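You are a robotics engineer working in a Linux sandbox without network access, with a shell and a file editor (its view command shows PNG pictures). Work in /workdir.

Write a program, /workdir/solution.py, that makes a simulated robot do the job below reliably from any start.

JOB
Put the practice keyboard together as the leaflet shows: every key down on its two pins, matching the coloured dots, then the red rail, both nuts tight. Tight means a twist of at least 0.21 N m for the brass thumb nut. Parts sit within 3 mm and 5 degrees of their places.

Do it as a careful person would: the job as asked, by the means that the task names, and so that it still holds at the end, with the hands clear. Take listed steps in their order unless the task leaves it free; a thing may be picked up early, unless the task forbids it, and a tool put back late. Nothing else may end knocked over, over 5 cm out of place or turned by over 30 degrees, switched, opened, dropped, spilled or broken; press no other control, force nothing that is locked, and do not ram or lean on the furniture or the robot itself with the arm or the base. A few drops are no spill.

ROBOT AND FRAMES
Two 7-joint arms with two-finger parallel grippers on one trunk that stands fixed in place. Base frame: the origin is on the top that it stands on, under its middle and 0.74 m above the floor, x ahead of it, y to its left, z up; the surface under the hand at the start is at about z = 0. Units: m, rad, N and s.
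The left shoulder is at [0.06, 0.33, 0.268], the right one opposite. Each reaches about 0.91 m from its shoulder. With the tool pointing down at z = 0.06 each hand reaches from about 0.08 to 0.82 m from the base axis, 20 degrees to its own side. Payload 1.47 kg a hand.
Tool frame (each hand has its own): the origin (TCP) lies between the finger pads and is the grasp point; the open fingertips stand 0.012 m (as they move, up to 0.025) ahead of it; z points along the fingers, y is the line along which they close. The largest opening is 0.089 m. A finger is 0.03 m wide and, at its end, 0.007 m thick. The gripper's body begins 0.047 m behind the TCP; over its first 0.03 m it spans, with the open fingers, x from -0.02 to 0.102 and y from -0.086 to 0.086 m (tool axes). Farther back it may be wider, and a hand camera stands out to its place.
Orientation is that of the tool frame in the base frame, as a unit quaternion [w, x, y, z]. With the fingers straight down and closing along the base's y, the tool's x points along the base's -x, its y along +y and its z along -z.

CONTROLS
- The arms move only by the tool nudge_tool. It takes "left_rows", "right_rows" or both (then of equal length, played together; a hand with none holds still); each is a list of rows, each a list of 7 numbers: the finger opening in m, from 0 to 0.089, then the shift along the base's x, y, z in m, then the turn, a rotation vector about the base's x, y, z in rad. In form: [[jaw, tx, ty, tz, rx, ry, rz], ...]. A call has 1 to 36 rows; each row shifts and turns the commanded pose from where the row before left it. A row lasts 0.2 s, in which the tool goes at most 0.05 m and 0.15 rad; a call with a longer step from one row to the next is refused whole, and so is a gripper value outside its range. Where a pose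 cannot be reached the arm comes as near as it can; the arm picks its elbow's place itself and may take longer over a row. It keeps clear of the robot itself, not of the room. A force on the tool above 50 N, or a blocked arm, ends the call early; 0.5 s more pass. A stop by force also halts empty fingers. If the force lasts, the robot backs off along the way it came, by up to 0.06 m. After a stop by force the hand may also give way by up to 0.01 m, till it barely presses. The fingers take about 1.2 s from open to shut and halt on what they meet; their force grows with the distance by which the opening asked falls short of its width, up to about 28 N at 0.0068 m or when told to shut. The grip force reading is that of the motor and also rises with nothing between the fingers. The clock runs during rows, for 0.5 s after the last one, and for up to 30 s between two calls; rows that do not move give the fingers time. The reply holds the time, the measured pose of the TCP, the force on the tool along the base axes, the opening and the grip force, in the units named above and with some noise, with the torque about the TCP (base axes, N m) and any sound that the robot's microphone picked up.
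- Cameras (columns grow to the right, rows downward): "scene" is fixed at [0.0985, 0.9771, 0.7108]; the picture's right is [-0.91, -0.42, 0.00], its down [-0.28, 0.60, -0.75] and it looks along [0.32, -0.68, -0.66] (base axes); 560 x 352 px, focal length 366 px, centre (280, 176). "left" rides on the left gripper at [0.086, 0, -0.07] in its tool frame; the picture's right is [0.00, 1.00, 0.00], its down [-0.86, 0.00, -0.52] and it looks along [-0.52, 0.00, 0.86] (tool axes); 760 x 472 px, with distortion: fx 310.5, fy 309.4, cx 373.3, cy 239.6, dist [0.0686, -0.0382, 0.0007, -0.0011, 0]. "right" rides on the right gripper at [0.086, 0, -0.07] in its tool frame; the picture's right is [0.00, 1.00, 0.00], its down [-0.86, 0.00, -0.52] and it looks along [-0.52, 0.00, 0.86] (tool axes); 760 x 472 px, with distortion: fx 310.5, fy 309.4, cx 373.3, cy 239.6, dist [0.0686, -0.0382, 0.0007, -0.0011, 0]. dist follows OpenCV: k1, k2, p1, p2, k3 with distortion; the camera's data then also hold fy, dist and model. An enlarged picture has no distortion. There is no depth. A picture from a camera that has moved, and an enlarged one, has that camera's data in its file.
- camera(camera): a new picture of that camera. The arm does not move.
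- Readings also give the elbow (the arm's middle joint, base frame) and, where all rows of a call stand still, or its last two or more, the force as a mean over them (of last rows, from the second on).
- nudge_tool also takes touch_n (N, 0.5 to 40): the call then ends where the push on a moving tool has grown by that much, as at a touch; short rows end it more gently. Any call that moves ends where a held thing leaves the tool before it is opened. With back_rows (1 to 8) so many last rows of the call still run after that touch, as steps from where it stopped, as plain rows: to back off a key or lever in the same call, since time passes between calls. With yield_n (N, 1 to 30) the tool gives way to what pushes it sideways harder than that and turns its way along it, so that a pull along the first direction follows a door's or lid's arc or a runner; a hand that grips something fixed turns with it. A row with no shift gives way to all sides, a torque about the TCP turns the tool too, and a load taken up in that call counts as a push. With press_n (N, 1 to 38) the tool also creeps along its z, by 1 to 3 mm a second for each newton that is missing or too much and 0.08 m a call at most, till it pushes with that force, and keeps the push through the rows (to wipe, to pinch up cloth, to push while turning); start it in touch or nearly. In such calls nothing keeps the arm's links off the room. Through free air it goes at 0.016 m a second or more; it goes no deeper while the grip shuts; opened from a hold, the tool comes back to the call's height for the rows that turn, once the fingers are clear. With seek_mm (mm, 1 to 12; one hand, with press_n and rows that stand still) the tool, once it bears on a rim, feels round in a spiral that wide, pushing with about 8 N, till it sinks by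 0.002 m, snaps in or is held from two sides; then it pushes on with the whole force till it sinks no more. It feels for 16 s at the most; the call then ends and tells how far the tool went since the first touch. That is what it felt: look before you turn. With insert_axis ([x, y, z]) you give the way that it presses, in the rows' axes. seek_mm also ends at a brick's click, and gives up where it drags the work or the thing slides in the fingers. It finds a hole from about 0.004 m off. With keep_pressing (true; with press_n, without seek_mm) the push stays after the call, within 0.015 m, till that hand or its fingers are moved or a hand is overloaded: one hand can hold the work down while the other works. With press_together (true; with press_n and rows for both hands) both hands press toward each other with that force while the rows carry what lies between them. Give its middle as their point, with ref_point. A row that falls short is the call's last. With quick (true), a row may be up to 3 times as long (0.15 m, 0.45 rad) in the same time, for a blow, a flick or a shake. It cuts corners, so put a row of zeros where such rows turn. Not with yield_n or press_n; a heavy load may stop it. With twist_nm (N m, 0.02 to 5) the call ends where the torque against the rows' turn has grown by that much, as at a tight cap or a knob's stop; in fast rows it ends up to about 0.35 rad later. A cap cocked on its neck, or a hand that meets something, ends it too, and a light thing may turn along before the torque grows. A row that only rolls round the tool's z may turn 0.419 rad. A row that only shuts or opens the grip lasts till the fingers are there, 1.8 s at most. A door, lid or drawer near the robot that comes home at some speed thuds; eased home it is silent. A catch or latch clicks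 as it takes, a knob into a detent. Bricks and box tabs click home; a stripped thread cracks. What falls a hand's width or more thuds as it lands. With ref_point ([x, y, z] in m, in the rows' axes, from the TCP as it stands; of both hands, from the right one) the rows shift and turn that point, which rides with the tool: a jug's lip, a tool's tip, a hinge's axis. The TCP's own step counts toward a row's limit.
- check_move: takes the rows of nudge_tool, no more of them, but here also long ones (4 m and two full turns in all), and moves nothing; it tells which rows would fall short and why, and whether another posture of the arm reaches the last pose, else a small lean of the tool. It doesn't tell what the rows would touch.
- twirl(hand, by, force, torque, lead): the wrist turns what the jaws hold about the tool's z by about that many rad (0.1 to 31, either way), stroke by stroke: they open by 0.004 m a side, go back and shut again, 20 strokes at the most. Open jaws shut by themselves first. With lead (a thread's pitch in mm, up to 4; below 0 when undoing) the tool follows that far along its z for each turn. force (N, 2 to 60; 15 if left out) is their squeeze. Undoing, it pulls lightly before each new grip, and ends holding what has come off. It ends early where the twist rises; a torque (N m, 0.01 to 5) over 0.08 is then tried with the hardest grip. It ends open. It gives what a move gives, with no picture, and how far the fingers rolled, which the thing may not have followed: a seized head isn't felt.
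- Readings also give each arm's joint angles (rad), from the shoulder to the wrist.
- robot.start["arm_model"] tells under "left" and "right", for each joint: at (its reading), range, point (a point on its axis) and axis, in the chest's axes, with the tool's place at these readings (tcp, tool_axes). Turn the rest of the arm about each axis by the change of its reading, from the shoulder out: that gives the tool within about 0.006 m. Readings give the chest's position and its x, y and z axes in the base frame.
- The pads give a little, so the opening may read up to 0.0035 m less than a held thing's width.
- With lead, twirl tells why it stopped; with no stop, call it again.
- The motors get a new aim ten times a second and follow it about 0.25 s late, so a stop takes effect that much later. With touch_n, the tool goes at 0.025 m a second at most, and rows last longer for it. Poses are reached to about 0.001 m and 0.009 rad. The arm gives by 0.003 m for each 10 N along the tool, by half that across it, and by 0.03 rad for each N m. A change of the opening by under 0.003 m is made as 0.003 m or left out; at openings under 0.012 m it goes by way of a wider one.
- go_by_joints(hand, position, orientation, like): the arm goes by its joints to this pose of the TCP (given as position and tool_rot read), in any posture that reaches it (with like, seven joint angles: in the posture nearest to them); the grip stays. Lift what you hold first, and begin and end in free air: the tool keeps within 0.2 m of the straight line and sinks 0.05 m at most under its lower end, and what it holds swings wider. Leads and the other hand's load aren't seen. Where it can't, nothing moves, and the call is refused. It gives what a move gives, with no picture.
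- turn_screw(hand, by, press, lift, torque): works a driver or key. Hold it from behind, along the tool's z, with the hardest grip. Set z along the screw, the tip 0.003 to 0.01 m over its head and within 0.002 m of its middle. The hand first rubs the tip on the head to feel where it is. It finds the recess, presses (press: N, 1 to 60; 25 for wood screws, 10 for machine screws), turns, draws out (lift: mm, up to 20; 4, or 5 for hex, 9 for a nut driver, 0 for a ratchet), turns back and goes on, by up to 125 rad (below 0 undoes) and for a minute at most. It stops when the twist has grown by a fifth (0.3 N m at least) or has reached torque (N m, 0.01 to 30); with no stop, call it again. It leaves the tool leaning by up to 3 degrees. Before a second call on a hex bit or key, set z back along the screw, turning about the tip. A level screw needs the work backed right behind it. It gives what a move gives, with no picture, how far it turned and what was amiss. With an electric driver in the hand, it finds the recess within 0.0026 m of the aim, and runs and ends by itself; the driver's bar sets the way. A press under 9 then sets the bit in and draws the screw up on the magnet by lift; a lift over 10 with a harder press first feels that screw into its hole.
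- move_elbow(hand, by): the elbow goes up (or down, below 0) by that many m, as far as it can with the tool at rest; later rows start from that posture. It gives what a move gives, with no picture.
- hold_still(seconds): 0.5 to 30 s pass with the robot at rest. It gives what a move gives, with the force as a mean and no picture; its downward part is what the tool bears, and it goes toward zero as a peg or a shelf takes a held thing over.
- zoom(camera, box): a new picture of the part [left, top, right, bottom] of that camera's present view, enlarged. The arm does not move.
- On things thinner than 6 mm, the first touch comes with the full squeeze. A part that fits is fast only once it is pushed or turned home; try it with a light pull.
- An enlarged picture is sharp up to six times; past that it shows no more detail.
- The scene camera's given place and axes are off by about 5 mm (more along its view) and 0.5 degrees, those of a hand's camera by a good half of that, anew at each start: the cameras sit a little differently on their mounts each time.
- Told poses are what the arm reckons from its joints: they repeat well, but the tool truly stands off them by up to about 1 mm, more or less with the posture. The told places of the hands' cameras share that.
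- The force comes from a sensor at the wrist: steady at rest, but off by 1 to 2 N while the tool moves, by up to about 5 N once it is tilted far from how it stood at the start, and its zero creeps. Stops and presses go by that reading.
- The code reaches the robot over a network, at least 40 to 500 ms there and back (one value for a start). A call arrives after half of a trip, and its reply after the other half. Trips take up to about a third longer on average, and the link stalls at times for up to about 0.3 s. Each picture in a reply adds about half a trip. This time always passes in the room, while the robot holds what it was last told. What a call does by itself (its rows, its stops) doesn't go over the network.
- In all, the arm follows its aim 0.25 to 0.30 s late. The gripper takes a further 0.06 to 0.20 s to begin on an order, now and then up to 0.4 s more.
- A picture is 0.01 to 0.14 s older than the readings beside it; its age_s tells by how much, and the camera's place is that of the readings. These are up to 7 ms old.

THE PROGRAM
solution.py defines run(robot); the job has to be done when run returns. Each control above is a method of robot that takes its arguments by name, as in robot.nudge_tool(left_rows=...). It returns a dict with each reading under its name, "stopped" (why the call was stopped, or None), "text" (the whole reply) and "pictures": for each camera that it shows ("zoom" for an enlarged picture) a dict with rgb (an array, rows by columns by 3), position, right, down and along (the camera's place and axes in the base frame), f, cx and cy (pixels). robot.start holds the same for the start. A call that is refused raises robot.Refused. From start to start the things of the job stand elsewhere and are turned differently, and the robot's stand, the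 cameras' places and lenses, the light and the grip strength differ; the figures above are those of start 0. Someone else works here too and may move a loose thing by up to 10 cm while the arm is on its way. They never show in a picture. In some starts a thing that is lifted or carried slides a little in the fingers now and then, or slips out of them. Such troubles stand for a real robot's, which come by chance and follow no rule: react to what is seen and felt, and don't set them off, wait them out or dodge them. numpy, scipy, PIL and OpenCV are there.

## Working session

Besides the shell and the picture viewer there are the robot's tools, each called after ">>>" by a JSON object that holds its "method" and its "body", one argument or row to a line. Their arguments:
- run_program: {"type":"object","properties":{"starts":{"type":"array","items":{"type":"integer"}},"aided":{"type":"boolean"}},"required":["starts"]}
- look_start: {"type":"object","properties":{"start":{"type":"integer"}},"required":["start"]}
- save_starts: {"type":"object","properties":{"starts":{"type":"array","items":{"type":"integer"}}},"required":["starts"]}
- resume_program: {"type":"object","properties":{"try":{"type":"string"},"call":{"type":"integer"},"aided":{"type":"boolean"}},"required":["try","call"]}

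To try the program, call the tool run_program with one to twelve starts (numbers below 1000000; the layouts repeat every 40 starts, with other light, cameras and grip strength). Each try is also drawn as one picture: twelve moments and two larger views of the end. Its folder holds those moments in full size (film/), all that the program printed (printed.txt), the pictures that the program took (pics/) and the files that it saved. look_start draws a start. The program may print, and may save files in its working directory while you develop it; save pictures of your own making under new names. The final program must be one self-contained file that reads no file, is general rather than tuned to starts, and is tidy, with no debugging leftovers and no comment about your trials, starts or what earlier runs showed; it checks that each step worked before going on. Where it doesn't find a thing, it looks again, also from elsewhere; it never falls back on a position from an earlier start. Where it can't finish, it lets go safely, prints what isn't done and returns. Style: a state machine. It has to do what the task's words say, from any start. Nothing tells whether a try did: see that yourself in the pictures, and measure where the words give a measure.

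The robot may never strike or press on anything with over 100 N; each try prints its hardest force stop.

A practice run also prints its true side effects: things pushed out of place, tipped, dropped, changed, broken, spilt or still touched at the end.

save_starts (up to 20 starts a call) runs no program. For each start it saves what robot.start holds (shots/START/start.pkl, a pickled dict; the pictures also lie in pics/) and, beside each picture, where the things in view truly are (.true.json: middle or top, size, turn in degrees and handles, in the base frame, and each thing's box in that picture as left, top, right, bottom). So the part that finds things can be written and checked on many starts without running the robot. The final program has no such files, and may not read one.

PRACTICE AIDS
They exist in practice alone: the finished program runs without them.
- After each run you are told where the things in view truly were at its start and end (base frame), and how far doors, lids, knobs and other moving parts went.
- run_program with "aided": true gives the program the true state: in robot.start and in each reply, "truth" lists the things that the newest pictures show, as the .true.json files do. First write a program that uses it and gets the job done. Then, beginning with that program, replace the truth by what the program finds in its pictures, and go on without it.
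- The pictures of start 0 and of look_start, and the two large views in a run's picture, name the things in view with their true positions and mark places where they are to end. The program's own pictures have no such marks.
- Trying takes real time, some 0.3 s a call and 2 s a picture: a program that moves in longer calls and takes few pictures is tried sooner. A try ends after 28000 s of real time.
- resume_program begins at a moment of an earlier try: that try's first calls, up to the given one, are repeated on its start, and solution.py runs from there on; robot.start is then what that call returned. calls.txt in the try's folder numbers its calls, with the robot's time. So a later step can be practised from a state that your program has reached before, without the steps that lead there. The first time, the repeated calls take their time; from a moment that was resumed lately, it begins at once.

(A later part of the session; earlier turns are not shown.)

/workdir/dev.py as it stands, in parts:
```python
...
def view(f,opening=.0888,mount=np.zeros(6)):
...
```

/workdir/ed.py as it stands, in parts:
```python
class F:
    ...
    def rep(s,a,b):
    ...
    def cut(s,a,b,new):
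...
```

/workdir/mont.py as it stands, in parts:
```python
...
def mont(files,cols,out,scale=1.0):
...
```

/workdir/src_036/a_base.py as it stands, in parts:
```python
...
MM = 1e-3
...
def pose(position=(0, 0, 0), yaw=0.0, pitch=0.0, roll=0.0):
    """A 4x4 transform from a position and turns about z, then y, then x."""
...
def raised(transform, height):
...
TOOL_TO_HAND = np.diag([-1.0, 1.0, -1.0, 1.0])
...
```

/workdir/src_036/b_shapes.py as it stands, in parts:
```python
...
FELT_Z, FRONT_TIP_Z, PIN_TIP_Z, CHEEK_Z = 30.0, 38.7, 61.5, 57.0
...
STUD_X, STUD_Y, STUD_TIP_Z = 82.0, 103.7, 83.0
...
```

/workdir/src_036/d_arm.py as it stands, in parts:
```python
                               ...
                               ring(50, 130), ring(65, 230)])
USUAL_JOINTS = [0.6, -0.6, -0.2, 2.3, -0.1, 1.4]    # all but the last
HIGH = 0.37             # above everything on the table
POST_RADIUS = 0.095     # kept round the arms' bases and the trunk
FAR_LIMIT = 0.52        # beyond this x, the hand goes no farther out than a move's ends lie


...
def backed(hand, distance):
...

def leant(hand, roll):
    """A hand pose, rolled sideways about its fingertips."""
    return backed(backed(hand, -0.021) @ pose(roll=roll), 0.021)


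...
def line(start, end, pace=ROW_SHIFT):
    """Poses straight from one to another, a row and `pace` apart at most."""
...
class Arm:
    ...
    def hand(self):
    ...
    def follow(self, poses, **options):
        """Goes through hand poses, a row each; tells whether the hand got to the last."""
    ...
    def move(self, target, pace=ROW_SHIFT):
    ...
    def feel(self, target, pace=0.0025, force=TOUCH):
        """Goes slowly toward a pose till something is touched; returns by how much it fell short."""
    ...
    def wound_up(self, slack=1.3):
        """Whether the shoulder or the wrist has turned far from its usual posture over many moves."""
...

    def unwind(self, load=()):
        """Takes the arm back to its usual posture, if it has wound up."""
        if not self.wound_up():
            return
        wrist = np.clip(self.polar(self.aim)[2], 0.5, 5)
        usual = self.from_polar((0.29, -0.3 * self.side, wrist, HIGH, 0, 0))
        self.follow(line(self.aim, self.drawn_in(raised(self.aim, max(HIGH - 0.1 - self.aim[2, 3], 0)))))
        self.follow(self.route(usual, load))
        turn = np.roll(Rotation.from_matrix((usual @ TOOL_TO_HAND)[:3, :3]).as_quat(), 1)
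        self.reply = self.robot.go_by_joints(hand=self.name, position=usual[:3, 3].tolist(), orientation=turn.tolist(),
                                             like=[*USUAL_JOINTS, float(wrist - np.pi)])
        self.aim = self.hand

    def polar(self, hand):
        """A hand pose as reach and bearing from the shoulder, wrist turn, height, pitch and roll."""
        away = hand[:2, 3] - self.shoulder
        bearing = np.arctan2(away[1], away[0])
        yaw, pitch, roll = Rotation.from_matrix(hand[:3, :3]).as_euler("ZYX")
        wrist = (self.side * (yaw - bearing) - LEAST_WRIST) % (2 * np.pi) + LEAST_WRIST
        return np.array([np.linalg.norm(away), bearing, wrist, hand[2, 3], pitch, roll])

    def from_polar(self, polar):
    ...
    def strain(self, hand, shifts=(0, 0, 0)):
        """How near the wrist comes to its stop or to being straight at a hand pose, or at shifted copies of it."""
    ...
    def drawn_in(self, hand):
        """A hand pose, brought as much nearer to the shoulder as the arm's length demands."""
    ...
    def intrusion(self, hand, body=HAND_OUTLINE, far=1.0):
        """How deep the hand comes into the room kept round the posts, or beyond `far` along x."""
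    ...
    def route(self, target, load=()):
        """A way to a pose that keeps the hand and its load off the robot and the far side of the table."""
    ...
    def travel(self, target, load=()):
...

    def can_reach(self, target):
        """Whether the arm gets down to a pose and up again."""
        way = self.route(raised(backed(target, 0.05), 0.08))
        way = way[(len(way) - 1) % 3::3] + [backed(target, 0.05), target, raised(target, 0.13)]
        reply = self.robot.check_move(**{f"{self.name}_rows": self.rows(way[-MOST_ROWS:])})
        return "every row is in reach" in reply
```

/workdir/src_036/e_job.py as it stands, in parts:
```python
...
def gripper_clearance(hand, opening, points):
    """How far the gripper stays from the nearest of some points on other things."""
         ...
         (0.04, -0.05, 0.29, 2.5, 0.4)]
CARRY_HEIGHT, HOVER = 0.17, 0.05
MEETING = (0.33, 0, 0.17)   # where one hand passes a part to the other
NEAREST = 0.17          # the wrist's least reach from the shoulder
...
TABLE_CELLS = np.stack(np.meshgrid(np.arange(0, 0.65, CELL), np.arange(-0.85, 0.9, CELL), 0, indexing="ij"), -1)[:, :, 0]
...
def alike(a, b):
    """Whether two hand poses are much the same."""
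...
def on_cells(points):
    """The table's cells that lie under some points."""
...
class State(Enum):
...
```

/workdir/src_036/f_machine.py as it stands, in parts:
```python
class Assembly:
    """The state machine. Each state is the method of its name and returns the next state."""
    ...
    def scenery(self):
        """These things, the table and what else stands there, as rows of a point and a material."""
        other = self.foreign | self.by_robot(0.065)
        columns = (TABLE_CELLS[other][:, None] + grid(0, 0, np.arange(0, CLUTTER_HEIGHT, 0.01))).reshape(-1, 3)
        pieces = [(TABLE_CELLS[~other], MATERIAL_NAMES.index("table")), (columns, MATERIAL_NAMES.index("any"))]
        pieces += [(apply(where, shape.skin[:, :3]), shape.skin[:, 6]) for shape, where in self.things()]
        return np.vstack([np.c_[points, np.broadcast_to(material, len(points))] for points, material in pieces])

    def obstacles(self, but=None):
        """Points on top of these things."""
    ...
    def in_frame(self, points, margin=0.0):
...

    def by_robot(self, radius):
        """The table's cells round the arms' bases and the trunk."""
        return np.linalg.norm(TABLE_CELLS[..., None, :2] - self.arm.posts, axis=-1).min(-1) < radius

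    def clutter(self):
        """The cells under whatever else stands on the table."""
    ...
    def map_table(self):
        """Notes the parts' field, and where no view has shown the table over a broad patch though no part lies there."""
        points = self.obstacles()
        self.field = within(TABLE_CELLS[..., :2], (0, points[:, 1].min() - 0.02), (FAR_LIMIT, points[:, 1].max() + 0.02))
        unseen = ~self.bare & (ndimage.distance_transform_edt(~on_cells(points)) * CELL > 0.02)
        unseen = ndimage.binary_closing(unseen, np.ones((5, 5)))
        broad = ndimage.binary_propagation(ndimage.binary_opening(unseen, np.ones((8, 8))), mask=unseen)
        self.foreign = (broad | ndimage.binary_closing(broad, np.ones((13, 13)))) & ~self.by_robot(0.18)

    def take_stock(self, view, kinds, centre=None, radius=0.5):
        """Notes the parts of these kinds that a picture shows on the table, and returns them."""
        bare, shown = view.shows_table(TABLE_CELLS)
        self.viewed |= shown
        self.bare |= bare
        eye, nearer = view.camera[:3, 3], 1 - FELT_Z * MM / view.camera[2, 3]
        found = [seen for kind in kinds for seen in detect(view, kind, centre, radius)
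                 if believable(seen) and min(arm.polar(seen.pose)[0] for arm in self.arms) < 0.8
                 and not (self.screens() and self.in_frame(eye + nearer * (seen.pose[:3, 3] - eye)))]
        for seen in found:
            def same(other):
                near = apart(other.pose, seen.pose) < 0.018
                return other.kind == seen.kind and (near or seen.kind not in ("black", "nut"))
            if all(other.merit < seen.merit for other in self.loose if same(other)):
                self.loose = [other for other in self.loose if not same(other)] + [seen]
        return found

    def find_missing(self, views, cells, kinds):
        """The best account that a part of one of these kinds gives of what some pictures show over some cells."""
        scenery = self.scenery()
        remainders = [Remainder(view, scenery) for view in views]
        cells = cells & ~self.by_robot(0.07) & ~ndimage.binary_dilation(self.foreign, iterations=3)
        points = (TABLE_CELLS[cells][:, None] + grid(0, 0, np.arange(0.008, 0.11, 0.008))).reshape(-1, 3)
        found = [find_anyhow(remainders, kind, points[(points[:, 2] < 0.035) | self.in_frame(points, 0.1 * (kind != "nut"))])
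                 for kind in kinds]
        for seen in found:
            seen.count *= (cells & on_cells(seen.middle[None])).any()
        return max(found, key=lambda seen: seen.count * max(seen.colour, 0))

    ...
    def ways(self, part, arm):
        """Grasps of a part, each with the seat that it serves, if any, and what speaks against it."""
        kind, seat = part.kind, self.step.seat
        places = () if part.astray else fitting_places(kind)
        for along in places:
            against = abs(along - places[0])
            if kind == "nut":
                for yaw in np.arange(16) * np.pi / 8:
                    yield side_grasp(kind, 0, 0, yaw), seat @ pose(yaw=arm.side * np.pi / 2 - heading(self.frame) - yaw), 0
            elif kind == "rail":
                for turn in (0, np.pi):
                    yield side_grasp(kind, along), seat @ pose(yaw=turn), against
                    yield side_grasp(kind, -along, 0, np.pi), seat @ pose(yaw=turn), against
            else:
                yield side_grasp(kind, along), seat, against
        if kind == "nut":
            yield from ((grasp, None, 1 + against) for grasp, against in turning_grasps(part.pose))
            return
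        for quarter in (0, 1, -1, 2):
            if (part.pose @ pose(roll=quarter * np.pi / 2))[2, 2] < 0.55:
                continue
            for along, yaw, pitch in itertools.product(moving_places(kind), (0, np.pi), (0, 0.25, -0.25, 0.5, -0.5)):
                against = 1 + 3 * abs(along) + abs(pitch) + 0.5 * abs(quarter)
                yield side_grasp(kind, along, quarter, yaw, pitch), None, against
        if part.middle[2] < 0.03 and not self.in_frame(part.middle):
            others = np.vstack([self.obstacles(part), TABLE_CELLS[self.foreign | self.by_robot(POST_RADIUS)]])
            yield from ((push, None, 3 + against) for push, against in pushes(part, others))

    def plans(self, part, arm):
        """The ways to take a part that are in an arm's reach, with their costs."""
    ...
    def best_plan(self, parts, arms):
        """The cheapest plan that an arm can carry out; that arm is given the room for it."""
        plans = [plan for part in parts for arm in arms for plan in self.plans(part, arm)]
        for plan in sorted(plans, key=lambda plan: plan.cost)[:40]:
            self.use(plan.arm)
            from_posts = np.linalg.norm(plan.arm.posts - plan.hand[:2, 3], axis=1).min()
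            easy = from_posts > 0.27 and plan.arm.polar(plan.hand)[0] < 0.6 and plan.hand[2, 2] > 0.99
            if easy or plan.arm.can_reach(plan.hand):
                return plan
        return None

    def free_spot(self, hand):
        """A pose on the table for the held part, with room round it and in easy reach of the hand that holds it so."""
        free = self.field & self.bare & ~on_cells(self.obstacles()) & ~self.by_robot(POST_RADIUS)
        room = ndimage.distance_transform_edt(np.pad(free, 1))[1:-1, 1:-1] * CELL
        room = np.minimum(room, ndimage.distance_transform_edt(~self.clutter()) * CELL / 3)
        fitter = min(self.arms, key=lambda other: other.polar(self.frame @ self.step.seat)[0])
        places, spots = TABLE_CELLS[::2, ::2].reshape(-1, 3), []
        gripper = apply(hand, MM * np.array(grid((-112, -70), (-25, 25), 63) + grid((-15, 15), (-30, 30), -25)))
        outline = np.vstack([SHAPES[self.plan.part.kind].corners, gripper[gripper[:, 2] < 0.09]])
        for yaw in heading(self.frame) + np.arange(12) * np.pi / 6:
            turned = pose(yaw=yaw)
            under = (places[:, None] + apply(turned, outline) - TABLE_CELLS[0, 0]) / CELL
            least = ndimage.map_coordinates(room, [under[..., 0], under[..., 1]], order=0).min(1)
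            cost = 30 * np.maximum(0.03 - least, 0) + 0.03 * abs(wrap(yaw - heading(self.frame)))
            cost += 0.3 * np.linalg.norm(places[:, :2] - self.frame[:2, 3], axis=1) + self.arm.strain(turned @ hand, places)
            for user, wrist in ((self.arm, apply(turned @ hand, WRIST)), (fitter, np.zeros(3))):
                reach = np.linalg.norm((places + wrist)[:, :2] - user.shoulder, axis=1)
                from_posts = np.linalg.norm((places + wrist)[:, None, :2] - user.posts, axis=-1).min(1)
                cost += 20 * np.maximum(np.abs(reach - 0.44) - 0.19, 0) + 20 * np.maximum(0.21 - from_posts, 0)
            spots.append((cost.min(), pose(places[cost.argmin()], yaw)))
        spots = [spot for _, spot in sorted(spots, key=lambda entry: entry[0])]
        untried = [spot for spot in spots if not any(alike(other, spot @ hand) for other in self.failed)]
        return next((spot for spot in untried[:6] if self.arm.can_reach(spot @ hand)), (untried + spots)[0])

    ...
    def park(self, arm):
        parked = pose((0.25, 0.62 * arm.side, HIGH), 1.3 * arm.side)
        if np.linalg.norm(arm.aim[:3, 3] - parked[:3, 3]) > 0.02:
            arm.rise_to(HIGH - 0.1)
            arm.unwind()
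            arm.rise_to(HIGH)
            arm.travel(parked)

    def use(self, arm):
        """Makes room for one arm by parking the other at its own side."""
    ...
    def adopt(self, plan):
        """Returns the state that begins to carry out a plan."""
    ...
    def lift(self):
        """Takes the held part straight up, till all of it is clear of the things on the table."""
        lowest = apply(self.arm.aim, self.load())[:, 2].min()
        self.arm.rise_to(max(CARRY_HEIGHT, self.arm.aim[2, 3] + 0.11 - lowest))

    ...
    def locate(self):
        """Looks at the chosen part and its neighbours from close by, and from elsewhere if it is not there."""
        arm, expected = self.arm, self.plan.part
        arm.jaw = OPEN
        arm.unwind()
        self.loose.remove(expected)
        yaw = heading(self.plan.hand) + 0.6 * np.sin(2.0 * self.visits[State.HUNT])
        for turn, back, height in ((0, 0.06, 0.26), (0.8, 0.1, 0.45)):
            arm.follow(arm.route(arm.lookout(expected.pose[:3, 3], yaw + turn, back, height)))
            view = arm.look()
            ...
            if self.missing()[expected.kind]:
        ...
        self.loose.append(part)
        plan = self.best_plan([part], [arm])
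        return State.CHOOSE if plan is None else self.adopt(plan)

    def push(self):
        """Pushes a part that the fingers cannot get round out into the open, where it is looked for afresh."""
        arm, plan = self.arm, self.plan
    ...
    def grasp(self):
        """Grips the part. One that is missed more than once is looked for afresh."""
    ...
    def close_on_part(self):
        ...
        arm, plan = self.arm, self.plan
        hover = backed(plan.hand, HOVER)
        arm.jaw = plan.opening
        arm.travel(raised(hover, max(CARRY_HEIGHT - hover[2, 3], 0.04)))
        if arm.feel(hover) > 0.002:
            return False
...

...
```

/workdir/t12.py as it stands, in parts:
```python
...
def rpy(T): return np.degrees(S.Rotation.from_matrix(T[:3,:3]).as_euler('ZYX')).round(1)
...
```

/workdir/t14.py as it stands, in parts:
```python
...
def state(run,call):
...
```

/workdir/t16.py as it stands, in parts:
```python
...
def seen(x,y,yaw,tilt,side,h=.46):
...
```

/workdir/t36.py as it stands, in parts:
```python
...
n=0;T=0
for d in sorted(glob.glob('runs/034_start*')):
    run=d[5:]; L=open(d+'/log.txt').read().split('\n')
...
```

View /workdir/v/a.png

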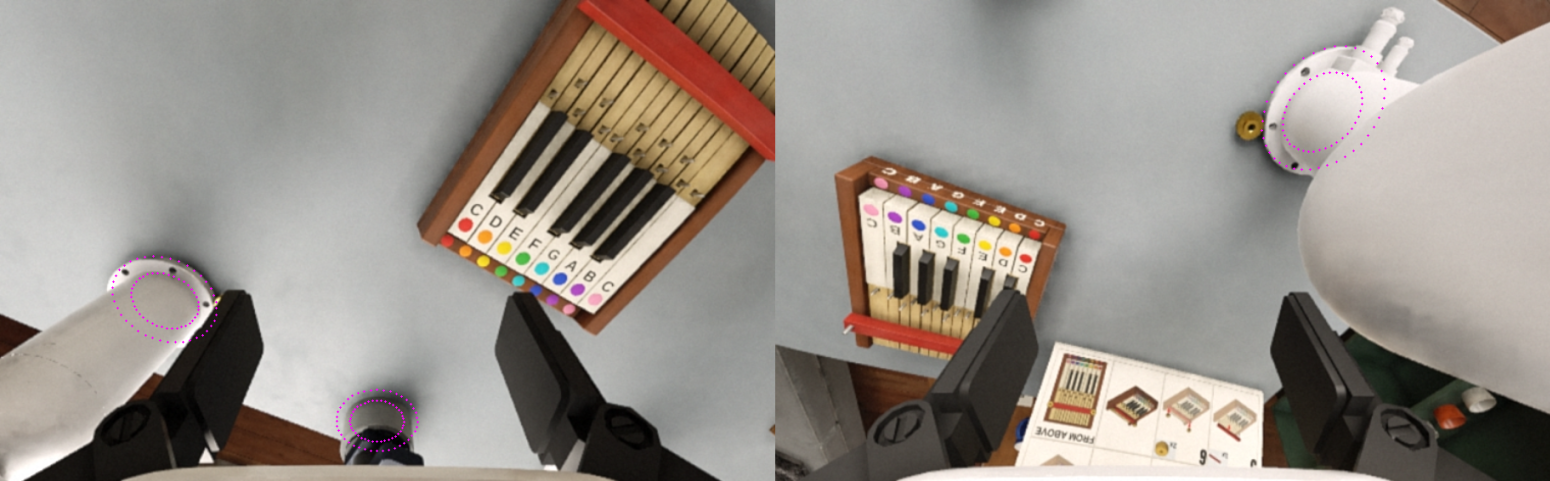

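```bash
cd /workdir; python3 - <<'E'
from ed import F
with F('src/d_arm.py') as f:
    f.rep('''USUAL_JOINTS = [0.6, -0.6, -0.2, 2.3, -0.1, 1.4]    # all but the last
''','''USUAL_JOINTS = [0.6, -0.6, -0.2, 2.3, -0.1, 1.4]    # all but the last
PARKED_JOINTS = [0.4, -0.9, -0.8, 2.0, -0.6, 1.8, -2.2]     # these leave the other arm the most room
''')
    f.cut('''    def unwind(self, load=()):''','''    def polar(self, hand):''','''    def take_posture(self, target, joints):
        """Goes to a pose in the posture nearest to some joint angles, if the arm finds a way there."""
        turn = np.roll(Rotation.from_matrix((target @ TOOL_TO_HAND)[:3, :3]).as_quat(), 1)
        with suppress(self.robot.Refused):
            self.reply = self.robot.go_by_joints(hand=self.name, position=target[:3, 3].tolist(),
                                                 orientation=turn.tolist(), like=list(map(float, joints)))
            self.aim = self.hand

    def unwind(self, load=()):
        """Takes the arm back to its usual posture, if it has wound up.

        A shoulder that has turned over comes back only from farther out, where the upper arm stands upright.
        """
        wrist = np.clip(self.polar(self.aim)[2], 0.5, 5)
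        usual, farther = (self.from_polar((reach, -0.3 * self.side, wrist, HIGH, 0, 0)) for reach in (0.29, 0.45))
        for start, end in ((usual, usual), (farther, usual), (farther, farther)):
            if self.wound_up():
                self.follow(line(self.aim, self.drawn_in(raised(self.aim, max(HIGH - 0.1 - self.aim[2, 3], 0)))))
                self.follow(self.route(start, load))
                self.take_posture(end, [*USUAL_JOINTS, wrist - np.pi])

''')
    f.cut('''    def can_reach(self, target):''','''        reply = self.robot.check_move''','''    def can_reach(self, target, lift=0.13):
        """Whether the arm gets down to a pose along the fingers, and from there straight up."""
        way = self.route(approach(target))
        way = way[(len(way) - 1) % 3::3] + [backed(target, HOVER), target, raised(target, lift)]
''')
    f.rep('''def leant(hand, roll):''','''def approach(hand):
    """The pose from which the hand comes down to another, along its fingers."""
    return backed(hand, max(CARRY_HEIGHT - hand[2, 3], HOVER + 0.04) / hand[2, 2])


def leant(hand, roll):''')
    f.rep('''HIGH = 0.37             # above everything on the table
''','''HIGH = 0.37             # above everything on the table
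CARRY_HEIGHT, HOVER = 0.17, 0.05
FEET = np.array([0.062, 0.062, 0.047])      # radii of the arms' bases and the trunk
''')
    f.rep('''POST_RADIUS = 0.095     # kept round the arms' bases and the trunk''','''POST_RADIUS = 0.095     # kept round these three posts''')
with F('src/e_job.py') as f:
    f.rep('''CARRY_HEIGHT, HOVER = 0.17, 0.05
''','')
with F('src/f_machine.py') as f:
    f.rep('self.by_robot(0.065)','self.by_robot(0.003)')
    f.rep('self.by_robot(0.07)','self.by_robot(0.008)')
    f.rep('self.by_robot(0.18)','self.by_robot(0.13)')
    f.rep('TABLE_CELLS[self.foreign | self.by_robot(POST_RADIUS)]','TABLE_CELLS[self.foreign | self.by_robot(0.04)]')
    f.rep('~self.by_robot(POST_RADIUS)','~self.by_robot(0.04)')
    f.rep('''    def by_robot(self, radius):
        """The table's cells round the arms' bases and the trunk."""
        return np.linalg.norm(TABLE_CELLS[..., None, :2] - self.arm.posts, axis=-1).min(-1) < radius''','''    def by_robot(self, margin):
        """The table's cells under and round the arms' bases and the trunk."""
        return (np.linalg.norm(TABLE_CELLS[..., None, :2] - self.arm.posts, axis=-1) < FEET + margin).any(-1)''')
    f.rep('''        eye, nearer = view.camera[:3, 3], 1 - FELT_Z * MM / view.camera[2, 3]
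''','''        eye, nearer = view.camera[:3, 3], 1 - np.array([[FELT_Z], [STUD_TIP_Z]]) * MM / view.camera[2, 3]
''')
    f.rep('''self.in_frame(eye + nearer * (seen.pose[:3, 3] - eye)))]''','''self.in_frame(eye + nearer * (seen.pose[:3, 3] - eye)).any())]''')
    f.cut('''        plans = [plan for part in parts for arm in arms for plan in self.plans(part, arm)]''','''    def free_spot''','''        plans = [plan for part in parts for arm in arms for plan in self.plans(part, arm)]
        tried = []
        for plan in sorted(plans, key=lambda plan: plan.cost):
            if len(tried) == 60 or any(other.arm is plan.arm and alike(other.hand, plan.hand) for other in tried):
                continue
            tried.append(plan)
            self.use(plan.arm)
            from_posts = np.linalg.norm(plan.arm.posts - plan.hand[:2, 3], axis=1).min()
            easy = from_posts > 0.27 and plan.arm.polar(plan.hand)[0] < 0.6 and plan.hand[2, 2] > 0.99
            if easy or plan.arm.can_reach(plan.hand, 0.13 * (plan.part.kind != "nut")):
                return plan
        return None

''')
    f.rep('''            arm.travel(parked)
''','''            arm.travel(parked)
            arm.take_posture(parked, PARKED_JOINTS)
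''')
    f.rep('''        """Takes the held part straight up, till all of it is clear of the things on the table."""
''','''        """Takes the held part up till all of it is clear of the things on the table; a nut goes the way the hand came."""
        if self.plan.part.kind == "nut" and self.arm.aim[2, 3] < CARRY_HEIGHT - 0.04:
            self.arm.move(self.arm.drawn_in(approach(self.arm.aim)))
''')
    f.rep('''        hover = backed(plan.hand, HOVER)
        arm.jaw = plan.opening
        arm.travel(raised(hover, max(CARRY_HEIGHT - hover[2, 3], 0.04)))
        if arm.feel(hover) > 0.002:''','''        arm.jaw = plan.opening
        arm.travel(approach(plan.hand))
        if arm.feel(backed(plan.hand, HOVER)) > 0.002:''')
    f.rep('''        plan = self.best_plan([part], [arm])
        return State.CHOOSE if plan is None else self.adopt(plan)''','''        plan = self.best_plan([part], [arm])
        if plan is None:
            self.failed.append(self.plan.hand)
            return State.CHOOSE
        return self.adopt(plan)''')
E
grep -n "by_robot\|POST_RADIUS" src/*.py t*.py x_*.py | cut -c1-160; sed -n '/def take_posture/,/def polar/p' src/d_arm.py; cat ed.py
```

```text
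src/d_arm.py:18:POST_RADIUS = 0.095     # kept round these three posts
src/d_arm.py:202:        into_post = POST_RADIUS - np.linalg.norm(points[:, None, :2] - self.posts, axis=-1).min(-1)
src/f_machine.py:52:        other = self.foreign | self.by_robot(0.003)
src/f_machine.py:65:    def by_robot(self, margin):
src/f_machine.py:80:        self.foreign = (broad | ndimage.binary_closing(broad, np.ones((13, 13)))) & ~self.by_robot(0.13)
src/f_machine.py:103:        cells = cells & ~self.by_robot(0.008) & ~ndimage.binary_dilation(self.foreign, iterations=3)
src/f_machine.py:176:            others = np.vstack([self.obstacles(part), TABLE_CELLS[self.foreign | self.by_robot(0.04)]])
src/f_machine.py:229:        free = self.field & self.bare & ~on_cells(self.obstacles()) & ~self.by_robot(0.04)
t14.py:10:    A.frame=H["frame"]; A.foreign=S.ndimage.binary_fill_holes(H["foreign"])&~A.by_robot(.18) if H["foreign"].shape==A.bare.shape else None; A.loose=[S
    def take_posture(self, target, joints):
        """Goes to a pose in the posture nearest to some joint angles, if the arm finds a way there."""
        turn = np.roll(Rotation.from_matrix((target @ TOOL_TO_HAND)[:3, :3]).as_quat(), 1)
        with suppress(self.robot.Refused):
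            self.reply = self.robot.go_by_joints(hand=self.name, position=target[:3, 3].tolist(),
                                                 orientation=turn.tolist(), like=list(map(float, joints)))
            self.aim = self.hand

    def unwind(self, load=()):
        """Takes the arm back to its usual posture, if it has wound up.

        A shoulder that has turned over comes back only from farther out, where the upper arm stands upright.
        """
        wrist = np.clip(self.polar(self.aim)[2], 0.5, 5)
        usual, farther = (self.from_polar((reach, -0.3 * self.side, wrist, HIGH, 0, 0)) for reach in (0.29, 0.45))
        for start, end in ((usual, usual), (farther, usual), (farther, farther)):
            if self.wound_up():
                self.follow(line(self.aim, self.drawn_in(raised(self.aim, max(HIGH - 0.1 - self.aim[2, 3], 0)))))
                self.follow(self.route(start, load))
                self.take_posture(end, [*USUAL_JOINTS, wrist - np.pi])

    def polar(self, hand):
class F:
    def __init__(s,p): s.p='/workdir/'+p; s.s=open(s.p).read()
    def __enter__(s): return s
    def __exit__(s,t,*a):
        if t is None: open(s.p,'w').write(s.s)
    def rep(s,a,b):
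        assert s.s.count(a)==1,(s.s.count(a),a); s.s=s.s.replace(a,b)
    def cut(s,a,b,new):
        assert s.s.count(a)==1,(s.s.count(a),a)
        i=s.s.index(a); j=s.s.index(b,i) if b else len(s.s); s.s=s.s[:i]+new+s.s[j:]
```

```bash
cd /workdir; cat > x_stop1.py <<'E'

_choose=Assembly.choose; N0=[]
def choose(self):
    n=sum(s.fitted for s in self.steps); N0.append(n)
    return State.FINISH if n>N0[0] else _choose(self)
Assembly.choose=choose
E
python3 mkresume.py 036_start40 188 x_stop1.py; ls runs/036_start65/state* runs/036_start64/state4* runs/036_start68/state7*
```

```text
runs/036_start64/state458.z
runs/036_start64/state496.z
runs/036_start65/state113.z
runs/036_start65/state122.z
runs/036_start65/state146.z
runs/036_start65/state179.z
runs/036_start65/state201.z
runs/036_start65/state62.z
runs/036_start65/state80.z
runs/036_start65/state88.z
runs/036_start68/state790.z
```

>>> {"method": "resume_program", "body": {
  "try": "036_start40",
  "call": 188,
  "aided": true
}}

```text
start 40: the program ran to its end; ended at 451 s after 39 calls; force stops 0; side effects: none; picture: runs/039_start40/film.png
truly, at the start (base frame, m): key frame middle [0.411, 0.094, 0.042], turned -94.0 degrees; white c key middle [0.483, -0.362, 0.011], turned 99.0 degrees; white d key middle [0.375, 0.323, 0.011], turned -89.0 degrees; white e key middle [0.382, -0.067, 0.011], turned -90.0 degrees; white f key middle [0.42, -0.282, 0.011], turned -88.0 degrees; white g key middle [0.39, 0.244, 0.011], turned -90.0 degrees; white a key middle [0.386, -0.165, 0.011], turned -91.0 degrees; white b key middle [0.302, 0.547, 0.011], turned -115.0 degrees; white top c key middle [0.39, 0.425, 0.011], turned -90.0 degrees; black key middle [0.398, 0.278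, 0.017], turned -91.0 degrees; black key middle [0.367, 0.373, 0.017], turned -92.0 degrees; black key middle [0.416, 0.458, 0.017], turned -90.0 degrees; black key middle [0.462, -0.109, 0.017], turned -89.0 degrees; black key middle [0.188, -0.209, 0.017], turned 94.0 degrees; key stop rail middle [0.177, 0.101, 0.007], turned 88.0 degrees; brass thumb nut middle [0.133, 0.146, 0.008], turned -93.0 degrees
truly, at the end (base frame, m): key frame middle [0.411, 0.094, 0.042], turned -94.0 degrees; white c key middle [0.422, 0.176, 0.042], turned -94.0 degrees; white d key middle [0.42, 0.152, 0.042], turned -94.0 degrees; white e key middle [0.419, 0.128, 0.042], turned -94.0 degrees; white f key middle [0.418, 0.105, 0.042], turned -94.0 degrees; white g key middle [0.416, 0.081, 0.042], turned -94.0 degrees; white a key middle [0.415, 0.058, 0.042], turned -93.0 degrees; white b key middle [0.413, 0.034, 0.042], turned -94.0 degrees; white top c key middle [0.39, 0.425, 0.011], turned -90.0 degrees; black key middle [0.398, 0.278, 0.017], turned -91.0 degrees; black key middle [0.367, 0.373, 0.017], turned -92.0 degrees; black key middle [0.416, 0.458, 0.017], turned -90.0 degrees; black key middle [0.462, -0.109, 0.017], turned -89.0 degrees; black key middle [0.188, -0.209, 0.017], turned 94.0 degrees; key stop rail middle [0.177, 0.101, 0.007], turned 88.0 degrees; brass thumb nut middle [0.133, 0.146, 0.008], turned -93.0 degrees
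Not done: white key top C
Not done: black key 1
Not done: black key 2
Not done: black key 3
Not done: black key 4
Not done: black key 5
Not done: red rail
Not done: thumb nut 1
Not done: thumb nut 2
fitted 7 {'choo': 1, 'loca': 1, 'gras': 1, 'carr': 1, 'lowe': 1, 'rele': 1, 'insp': 1, 'fini': 1} real 86 cpu 3
```

```bash
cd /workdir; cut -c1-170 runs/039_start40/log.txt | grep -v '^    p'; python3 mkresume.py 036_start64 458
```

```text
choose call 0 t 0 white key C right elbow z 0.4311 [ 0.6  0.8  0.4  1.   0.1  1.5 -2.2]
      ~ joints [ 0.4 -0.9 -0.8  2.  -0.6  1.8 -2.2]
locate call 4 t 373.6 white key B left elbow z 0.5122 [ 0.2 -0.7 -0.8  2.  -0.5  1.7 -2.3]
grasp call 6 t 380.9 white key B left elbow z 0.5619 [-1.  -0.3  0.4  2.5 -0.2  1.1  2.2]
      ~ joints [ 0.4 -0.6 -0.1  2.2 -0.1  1.6  1.9]
    F [-0.2  0.4  0.3] [-0.06 -0.08  0.01] w 0.012 held [0.0 0.0 0.0 | 0 0 0]  CARRY
carry call 14 t 401.3 white key B left elbow z 0.5611 [-0.  -0.  -0.6  2.7 -0.   0.4  2.1]
      ! REFUSED go_by_joints it found no way there; nothing moved
      ~ joints [ 0.6 -0.6 -0.2  2.2 -0.1  1.6 -2.4]
    F [ 0.1  0.  -0.5] [ 0.   -0.05 -0.01] w 0.012 held [0.4 1.2 -0.0 | -0 7 -2]  LOWER
lower call 25 t 429.4 white key B left elbow z 0.5371 [ 0.7  0.3 -0.2  1.8  0.2  1.4 -2.7]
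    F [-0.3  0.6 -0.3] [-0.05 -0.09 -0.02] w 0.012 held [0.3 1.1 0.4 | -0 7 -3] short 0.4 RELEASE
release call 29 t 435.4 white key B left elbow z 0.5331 [ 0.8  0.3 -0.2  2.2  0.   0.7 -2.6]
inspect call 31 t 438.8 white key B left elbow z 0.543 [ 0.8  0.2 -0.2  2.1  0.   0.8 -2.5]
    off [0.39 0.42] -0.4 0.6 CHOOSE
finish call 34 t 441.7 white key B left elbow z 0.55 [ 0.6  0.2 -0.2  2.   0.2  1.4 -2.9]
      ~ joints [ 0.4 -0.9 -0.8  2.  -0.6  1.8 -2.2]
```

>>> {"method": "resume_program", "body": {
  "try": "036_start64",
  "call": 458,
  "aided": true
}}

```text
start 64: the program ran to its end; ended at 1097 s after 93 calls; force stops 0; side effects: none; picture: runs/040_start64/film.png
truly, at the start (base frame, m): key frame middle [0.419, 0.086, 0.042], turned -89.0 degrees; white c key middle [0.409, -0.212, 0.011], turned -90.0 degrees; white d key middle [0.339, 0.33, 0.011], turned -93.0 degrees; white e key middle [0.348, -0.068, 0.011], turned -90.0 degrees; white f key middle [0.478, -0.366, 0.011], turned 104.0 degrees; white g key middle [0.386, 0.244, 0.011], turned -87.0 degrees; white a key middle [0.482, -0.154, 0.011], turned -90.0 degrees; white b key middle [0.332, 0.495, 0.011], turned -87.0 degrees; white top c key middle [0.331, 0.416, 0.011], turned -92.0 degrees; black key middle [0.416, 0.287, 0.017], turned -90.0 degrees; black key middle [0.416, 0.373, 0.017], turned -90.0 degrees; black key middle [0.383, 0.587, 0.017], turned 104.0 degrees; black key middle [0.435, -0.103, 0.017], turned 88.0 degrees; black key middle [0.402, -0.301, 0.017], turned -90.0 degrees; key stop rail middle [0.156, 0.119, 0.007], turned 91.0 degrees; brass thumb nut middle [0.21, 0.267, 0.008], turned 101.0 degrees
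truly, at the end (base frame, m): key frame middle [0.419, 0.086, 0.042], turned -89.0 degrees; white c key middle [0.422, 0.169, 0.042], turned -89.0 degrees; white d key middle [0.424, 0.145, 0.042], turned -89.0 degrees; white e key middle [0.424, 0.122, 0.042], turned -89.0 degrees; white f key middle [0.424, 0.098, 0.042], turned -89.0 degrees; white g key middle [0.423, 0.074, 0.042], turned -89.0 degrees; white a key middle [0.425, 0.051, 0.042], turned -89.0 degrees; white b key middle [0.425, 0.027, 0.042], turned -89.0 degrees; white top c key middle [0.425, 0.004, 0.042], turned -89.0 degrees; black key middle [0.448, 0.159, 0.048], turned -89.0 degrees; black key middle [0.449, 0.132, 0.048], turned -89.0 degrees; black key middle [0.449, 0.09, 0.048], turned -89.0 degrees; black key middle [0.451, 0.036, 0.048], turned -89.0 degrees; black key middle [0.45, 0.063, 0.048], turned -89.0 degrees; key stop rail middle [0.499, 0.087, 0.064], turned 91.0 degrees; brass thumb nut middle [0.497, 0.192, 0.079], turned 153.0 degrees
A hand could not be moved clear.
Not done: thumb nut 2
fitted 15 {'choo': 16, 'loca': 1, 'gras': 1, 'reco': 18, 'fini': 1} real 148 cpu 4
```

```bash
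cd /workdir; cut -c1-330 runs/040_start64/log.txt | head -40
```

```text
choose call 0 t 0 white key C right elbow z 0.5591 [ 0.2  0.   0.6  2.3  0.5  0.6 -1.1]
      ~ joints [ 0.4 -0.9 -0.8  2.  -0.6  1.8 -2.2]
      ~ check left hand would fall short: row 10 (row 10: the arm would meet the robot's body; short by 0.044 m and 0.0 rad; another posture of the arm reaches the last pose)
      ~ check right hand would fall short: row 9, 10, 11, 12 (row 9: the arm would meet the other arm; short by 0.04 m and 0.035 rad; another posture of the arm reaches the last pose)
      ~ check right hand would fall short: row 9, 10, 11, 12 (row 9: the arm would meet the other arm; short by 0.033 m and 0.017 rad; no clear posture reaches the last pose from here;
      ~ check left hand would fall short: row 14, 15, 16 (row 14: joint 2, 4 at its end (1 is at the shoulder); short by 0.023 m and 0.0 rad; another posture of the arm reaches the las
    plan nut right cost 2.85 open 0.0394 w 0.0274 along 0.000 roll 0 q 0 left 0  [ 81. 118.  30.] [45. 45.  0.] SHIFT
locate call 9 t 993.4 thumb nut 2 right elbow z 0.486 [ 0.4 -0.9 -0.8  2.  -0.6  1.8 -2.2]
      ! 10 nudge_tool  ['right hand out of reach, approached as far as the arm can: row 25 (row 25: the arm would meet the other arm; short by 0.018 m and 0.0 rad)'] [0.13 0.1  0.26]
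      ~ miss right [141.2 38.4 49.8 | 1 21 1] [ 0.6 -0.8  0.1]
    p3 detect nut [73.3 109.6 -0.0 | -0 0 -0] 0.98 44 0.98 ; [286.3 109.8 0.0 | 0 -0 0] 0.50 44 0.15
      ~ check right hand would fall short: row 6, 7, 8, 9 (row 6: the arm would meet the other arm; short by 0.061 m and 0.087 rad; another posture of the arm reaches the last pose)
      ~ check right hand would fall short: row 6, 7, 8, 9 (row 6: the arm would meet the other arm; short by 0.036 m and 0.052 rad; no clear posture reaches the last pose from here; it
    plan nut right cost 2.89 open 0.0394 w 0.0274 along 0.000 roll 0 q 0 left 0  [ 81. 117.  30.] [45. 45.  0.] SHIFT
grasp call 14 t 1000.5 thumb nut 2 right elbow z 0.5649 [ 1.1 -0.1  0.3  2.1 -0.   1.2 -1. ]
    F [ 0.5 -0.3 -0.3] [-0.02  0.04 -0.01] w 0.0387 held   CHOOSE
choose call 19 t 1019.0 thumb nut 2 right elbow z 0.4411 [ 1.1  0.8  0.3  1.5  0.2  1.5 -2.6]
      ! 20 nudge_tool  ['right hand out of reach, approached as far as the arm can: row 3 (row 3: the arm would meet the other arm; short by 0.02 m and 0.0 rad)'] [0.1  0.14 0.15]
      ~ miss right [13.7 -0.2 -13.3 | 1 -2 0] [ 0.5 -0.3 -0.2]
recover call 20 t 1020.4 thumb nut 2 right elbow z 0.471 [ 1.1  0.6  0.3  1.5  0.2  1.7 -2.6]
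      ! 23 nudge_tool  ['right hand out of reach, approached as far as the arm can: row 1 (row 1: the arm would meet the other arm; short by 0.015 m and 0.0 rad)'] [0.1  0.14 0.15]
      ~ miss right [21.2 -0.1 -21.8 | -1 0 -0] [ 0.6 -0.3 -0.2]
choose call 23 t 1023.7 thumb nut 2 right elbow z 0.471 [ 1.1  0.7  0.3  1.5  0.2  1.7 -2.6]
      ! 24 nudge_tool  ['right hand out of reach, approached as far as the arm can: row 1 (row 1: the arm would meet the other arm; short by 0.02 m and 0.0 rad)'] [0.1  0.14 0.15]
      ~ miss right [13.9 0.0 -14.1 | 0 0 0] [ 0.6 -0.2 -0.2]
recover call 24 t 1024.7 thumb nut 2 right elbow z 0.471 [ 1.1  0.7  0.3  1.5  0.2  1.7 -2.6]
      ! 27 nudge_tool  ['right hand out of reach, approached as far as the arm can: row 1 (row 1: the arm would meet the other arm; short by 0.015 m and 0.0 rad)'] [0.1  0.14 0.15]
      ~ miss right [21.0 0.1 -21.4 | 0 0 0] [ 0.6 -0.4 -0.1]
choose call 27 t 1027.9 thumb nut 2 right elbow z 0.471 [ 1.1  0.7  0.3  1.5  0.2  1.7 -2.6]
      ! 28 nudge_tool  ['right hand out of reach, approached as far as the arm can: row 1 (row 1: the arm would meet the other arm; short by 0.02 m and 0.0 rad)'] [0.1  0.14 0.15]
      ~ miss right [13.9 0.0 -14.1 | 0 0 0] [ 0.6 -0.3 -0.1]
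recover call 28 t 1028.9 thumb nut 2 right elbow z 0.471 [ 1.1  0.7  0.3  1.5  0.2  1.7 -2.6]
      ! 31 nudge_tool  ['right hand out of reach, approached as far as the arm can: row 1 (row 1: the arm would meet the other arm; short by 0.015 m and 0.0 rad)'] [0.1  0.14 0.15]
      ~ miss right [21.2 -0.0 -21.4 | 0 0 0] [ 0.7 -0.3 -0.2]
choose call 31 t 1032.2 thumb nut 2 right elbow z 0.471 [ 1.1  0.7  0.3  1.5  0.2  1.7 -2.6]
      ! 32 nudge_tool  ['right hand out of reach, approached as far as the arm can: row 1 (row 1: the arm would meet the other arm; short by 0.02 m and 0.0 rad)'] [0.1  0.14 0.15]
      ~ miss right [13.9 0.1 -14.2 | 0 0 0] [ 0.7 -0.4 -0.2]
recover call 32 t 1033.1 thumb nut 2 right elbow z 0.471 [ 1.1  0.7  0.3  1.5  0.2  1.7 -2.6]
      ! 35 nudge_tool  ['right hand out of reach, approached as far as the arm can: row 1 (row 1: the arm would meet the other arm; short by 0.015 m and 0.0 rad)'] [0.1  0.14 0.15]
      ~ miss right [21.1 -0.0 -21.3 | 0 0 0] [ 0.8 -0.3 -0.1]
```

```bash
cd /workdir; cat > t39.py <<'E'
from t14 import *
import sys
A,H=state(sys.argv[1],sys.argv[2])
part=[s for s in A.loose if s.kind=='nut'][0]
print(f6(A.frame),f6(part.pose),part.astray)
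tried=[]
for p in sorted([p for a in A.arms for p in A.plans(part,a)],key=lambda p:p.cost):
    if any(o.arm is p.arm and S.alike(o.hand,p.hand) for o in tried): continue
    tried.append(p); z=p.hand[:3,2]
    print(p.arm.name,round(p.cost,2),(p.hand[:3,3]*1e3).round(0),rpy(p.hand).round(0),'lean az',np.degrees(np.arctan2(z[1],z[0])).round(0),'intr',round(p.arm.intrusion(p.hand),3),round(p.arm.intrusion(S.approach(p.hand)),3),'strain',round(float(p.arm.strain(p.hand)),2),'left',round(np.degrees(np.arccos(min(p.grasp.lying[2,2],1)))),p.seat is not None)
    if len(tried)>24: break
E
python3 t39.py 036_start64 458
```

```text
[416.52 86.60 0.76 | 0.9 -1.4 15.5] [73.26 110.30 -0.01 | 0.0 -0.0 0.0] False
left 2.4 [ 71. 108.  34.] [-135.  -15.    0.] lean az 45.0 intr 0 -0.0 strain 0.27 left 0 False
right 2.41 [ 71. 108.  34.] [-135.  -15.    0.] lean az 45.0 intr 0 -0.0 strain 0.0 left 0 False
right 2.54 [ 72. 107.  34.] [-112.  -15.    0.] lean az 67.0 intr 0 0.026 strain 0.0 left 0 False
left 2.76 [ 72. 107.  34.] [-112.  -15.    0.] lean az 67.0 intr 0 0.026 strain 0.73 left 0 False
right 2.85 [ 81. 118.  30.] [45. 45.  0.] lean az 45.0 intr 0 0.007 strain 0.0 left 0 False
left 2.96 [ 79. 116.  31.] [-135.  -15.    0.] lean az 45.0 intr 0 -0.0 strain 0.22 left 0 False
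right 3.0 [ 79. 116.  31.] [-135.  -15.    0.] lean az 45.0 intr 0 -0.0 strain 0.0 left 0 False
right 3.09 [ 73. 110.  30.] [-90.   0.   0.] lean az -121.0 intr 0.025 0.025 strain 0.0 left 0 True
right 3.1 [ 73. 110.  30.] [-135.    0.   -0.] lean az -121.0 intr 0.025 0.025 strain 0.0 left 0 True
right 3.1 [ 73. 110.  30.] [-112.    0.    0.] lean az -121.0 intr 0.025 0.025 strain 0.0 left 0 True
right 3.12 [ 73. 110.  30.] [-158.    0.   -0.] lean az -121.0 intr 0.025 0.025 strain 0.0 left 0 True
left 3.18 [ 82. 114.  32.] [-158.    0.    0.] lean az -124.0 intr 0.017 0.017 strain 0.0 left 0 False
left 3.21 [ 73. 110.  30.] [-90.   0.   0.] lean az -121.0 intr 0.025 0.025 strain 0.26 left 0 True
left 3.23 [ 73. 110.  30.] [-135.    0.   -0.] lean az -121.0 intr 0.025 0.025 strain 0.24 left 0 True
left 3.23 [ 73. 110.  30.] [-112.    0.    0.] lean az -121.0 intr 0.025 0.025 strain 0.65 left 0 True
right 3.23 [ 79. 116.  31.] [-135.  -30.    0.] lean az 45.0 intr 0 0.009 strain 0.0 left 0 False
left 3.23 [ 73. 110.  30.] [-158.    0.   -0.] lean az -121.0 intr 0.025 0.025 strain 0.0 left 0 True
left 3.25 [ 80. 117.  32.] [-135.    0.    0.] lean az -124.0 intr 0.017 0.017 strain 0.21 left 0 False
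left 3.26 [ 79. 116.  31.] [-135.  -30.    0.] lean az 45.0 intr 0 0.009 strain 0.38 left 0 False
right 3.26 [ 73. 110.  30.] [ 0. -0.  0.] lean az -121.0 intr 0.027 0.027 strain 0.0 left 0 True
right 3.29 [ 80. 117.  32.] [-135.    0.    0.] lean az -124.0 intr 0.017 0.017 strain 0.0 left 0 False
right 3.3 [ 77. 119.  32.] [-112.    0.    0.] lean az -124.0 intr 0.017 0.017 strain 0.0 left 0 False
right 3.32 [ 82. 114.  32.] [-158.    0.    0.] lean az -124.0 intr 0.017 0.017 strain 0.0 left 0 False
left 3.36 [ 73. 110.  30.] [ 0. -0.  0.] lean az -121.0 intr 0.027 0.027 strain 0.0 left 0 True
left 3.5 [ 77. 119.  32.] [-112.    0.    0.] lean az -124.0 intr 0.017 0.017 strain 0.67 left 0 False
```

```bash
cd /workdir; cat >> t39.py <<'E'
print()
pts=np.vstack([A.obstacles(part), S.TABLE_CELLS[::2, ::2].reshape(-1, 3) - (0, 0, 0.003)]); cl=S.TABLE_CELLS[A.clutter()]+(0,0,.12)
for p in sorted([p for a in A.arms for p in A.plans(part,a)],key=lambda p:p.cost):
    z=p.hand[:3,2]
    if any(o.arm is p.arm and S.alike(o.hand,p.hand) for o in tried) or z[2]>.99 or abs(np.arctan2(z[1],z[0]))>.5: continue
    tried.append(p)
    print(p.arm.name,round(p.cost,2),(p.hand[:3,3]*1e3).round(0),rpy(p.hand).round(0),'lean az',np.degrees(np.arctan2(z[1],z[0])).round(0),'intr',round(p.arm.intrusion(p.hand),3),'strain',round(float(p.arm.strain(p.hand)),2),'room',round(S.gripper_clearance(p.hand,p.opening,pts)*1e3,1),'clut',round(S.gripper_clearance(p.hand,p.opening,cl)*1e3,1))
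    if len(tried)>40: break
im=np.zeros((*A.bare.shape,3),np.uint8); im[A.bare]=(90,90,90); im[A.foreign]=(0,0,120); im[A.clutter()]=(0,0,255); im[S.on_cells(A.obstacles())]=(0,255,255)
cv2.imwrite('v/a.png',cv2.resize(im[::-1,::-1],None,fx=3,fy=3,interpolation=cv2.INTER_NEAREST))
E
python3 t39.py 036_start64 458 | tail -17
```

```text
left 3.53 [ 83. 106.  30.] [-22.  45.   0.] lean az -23.0 intr 0.015 strain 0.0 room 3.7 clut 19.8
left 3.62 [ 81. 110.  31.] [180. -30.   0.] lean az -0.0 intr 0.002 strain 0.0 room 5.1 clut -12.3
right 3.7 [ 83. 106.  30.] [-22.  45.   0.] lean az -23.0 intr 0.015 strain 0.08 room 3.7 clut 19.8
right 3.79 [ 81. 110.  31.] [180. -30.   0.] lean az -0.0 intr 0.002 strain 0.0 room 5.1 clut -12.3
left 3.8 [ 83. 114.  30.] [22. 45.  0.] lean az 22.0 intr 0.01 strain 0.05 room 3.6 clut -4.6
left 3.82 [ 81. 107.  31.] [158. -30.   0.] lean az -23.0 intr 0.022 strain 0.0 room 4.1 clut 2.6
right 3.97 [ 83. 114.  30.] [22. 45.  0.] lean az 22.0 intr 0.01 strain 0.0 room 3.6 clut -4.6
right 3.98 [ 81. 107.  31.] [158. -30.   0.] lean az -23.0 intr 0.022 strain 0.02 room 4.1 clut 2.6
left 3.98 [ 84. 110.  30.] [-0. 45. -0.] lean az -0.0 intr 0.02 strain 0.0 room 5.1 clut 6.4
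left 4.09 [ 81. 107.  31.] [-22.  30.   0.] lean az -23.0 intr 0.022 strain 0.0 room 4.1 clut -1.8
right 4.18 [ 84. 110.  30.] [-0. 45. -0.] lean az -0.0 intr 0.02 strain 0.0 room 5.1 clut 6.4
right 4.25 [ 81. 107.  31.] [-22.  30.   0.] lean az -23.0 intr 0.022 strain 0.02 room 4.1 clut -1.8
left 4.34 [ 70. 109.  34.] [-158.  -15.    0.] lean az 22.0 intr 0.011 strain 0.0 room 7.6 clut -11.5
left 4.45 [ 81. 114.  31.] [-158.  -15.    0.] lean az 22.0 intr 0 strain 0.0 room 5.2 clut -23.5
right 4.48 [ 70. 109.  34.] [-158.  -15.    0.] lean az 22.0 intr 0.011 strain 0.0 room 7.6 clut -11.5
right 4.61 [ 81. 114.  31.] [-158.  -15.    0.] lean az 22.0 intr 0 strain 0.0 room 5.2 clut -23.5
```

View /workdir/v/a.png

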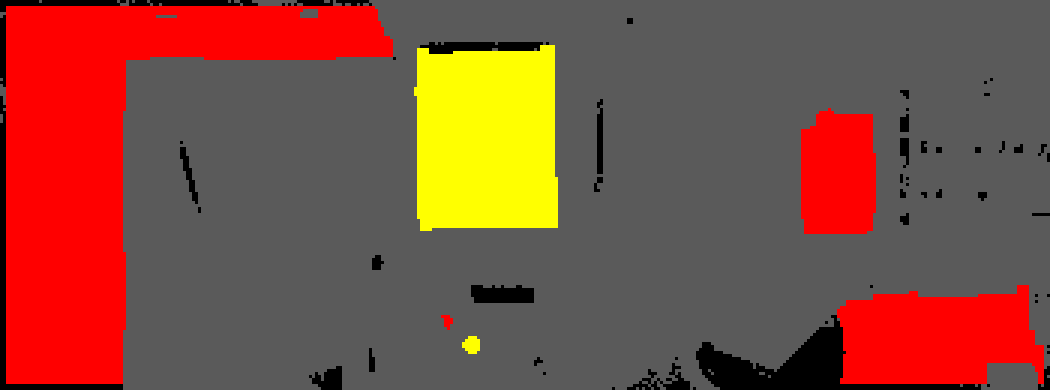

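```bash
cd /workdir; python3 - <<'E'
from t14 import *
import glob
ims=[]
for d in sorted(glob.glob('runs/034_start*')+glob.glob('runs/036_start*')):
    fs=sorted(glob.glob(f'{d}/state*.z'),key=lambda f:int(f.split('state')[1][:-2]))
    if not fs: continue
    A,H=state(d[5:],fs[0].split('state')[1][:-2])
    im=np.zeros((*A.bare.shape,3),np.uint8); im[A.bare]=(90,90,90); im[A.foreign]=(0,0,120); im[A.clutter()]=(0,0,255); im[S.on_cells(A.obstacles())]=(0,255,255)
    im=im[::-1,::-1].copy(); cv2.putText(im,d[-2:],(170,15),0,.5,(255,255,255),1); ims.append(cv2.copyMakeBorder(im,2,2,2,2,0,value=(255,255,255)))
mont(ims,4,'v/a.png',1.1)
E
```

```text
(no output)
```

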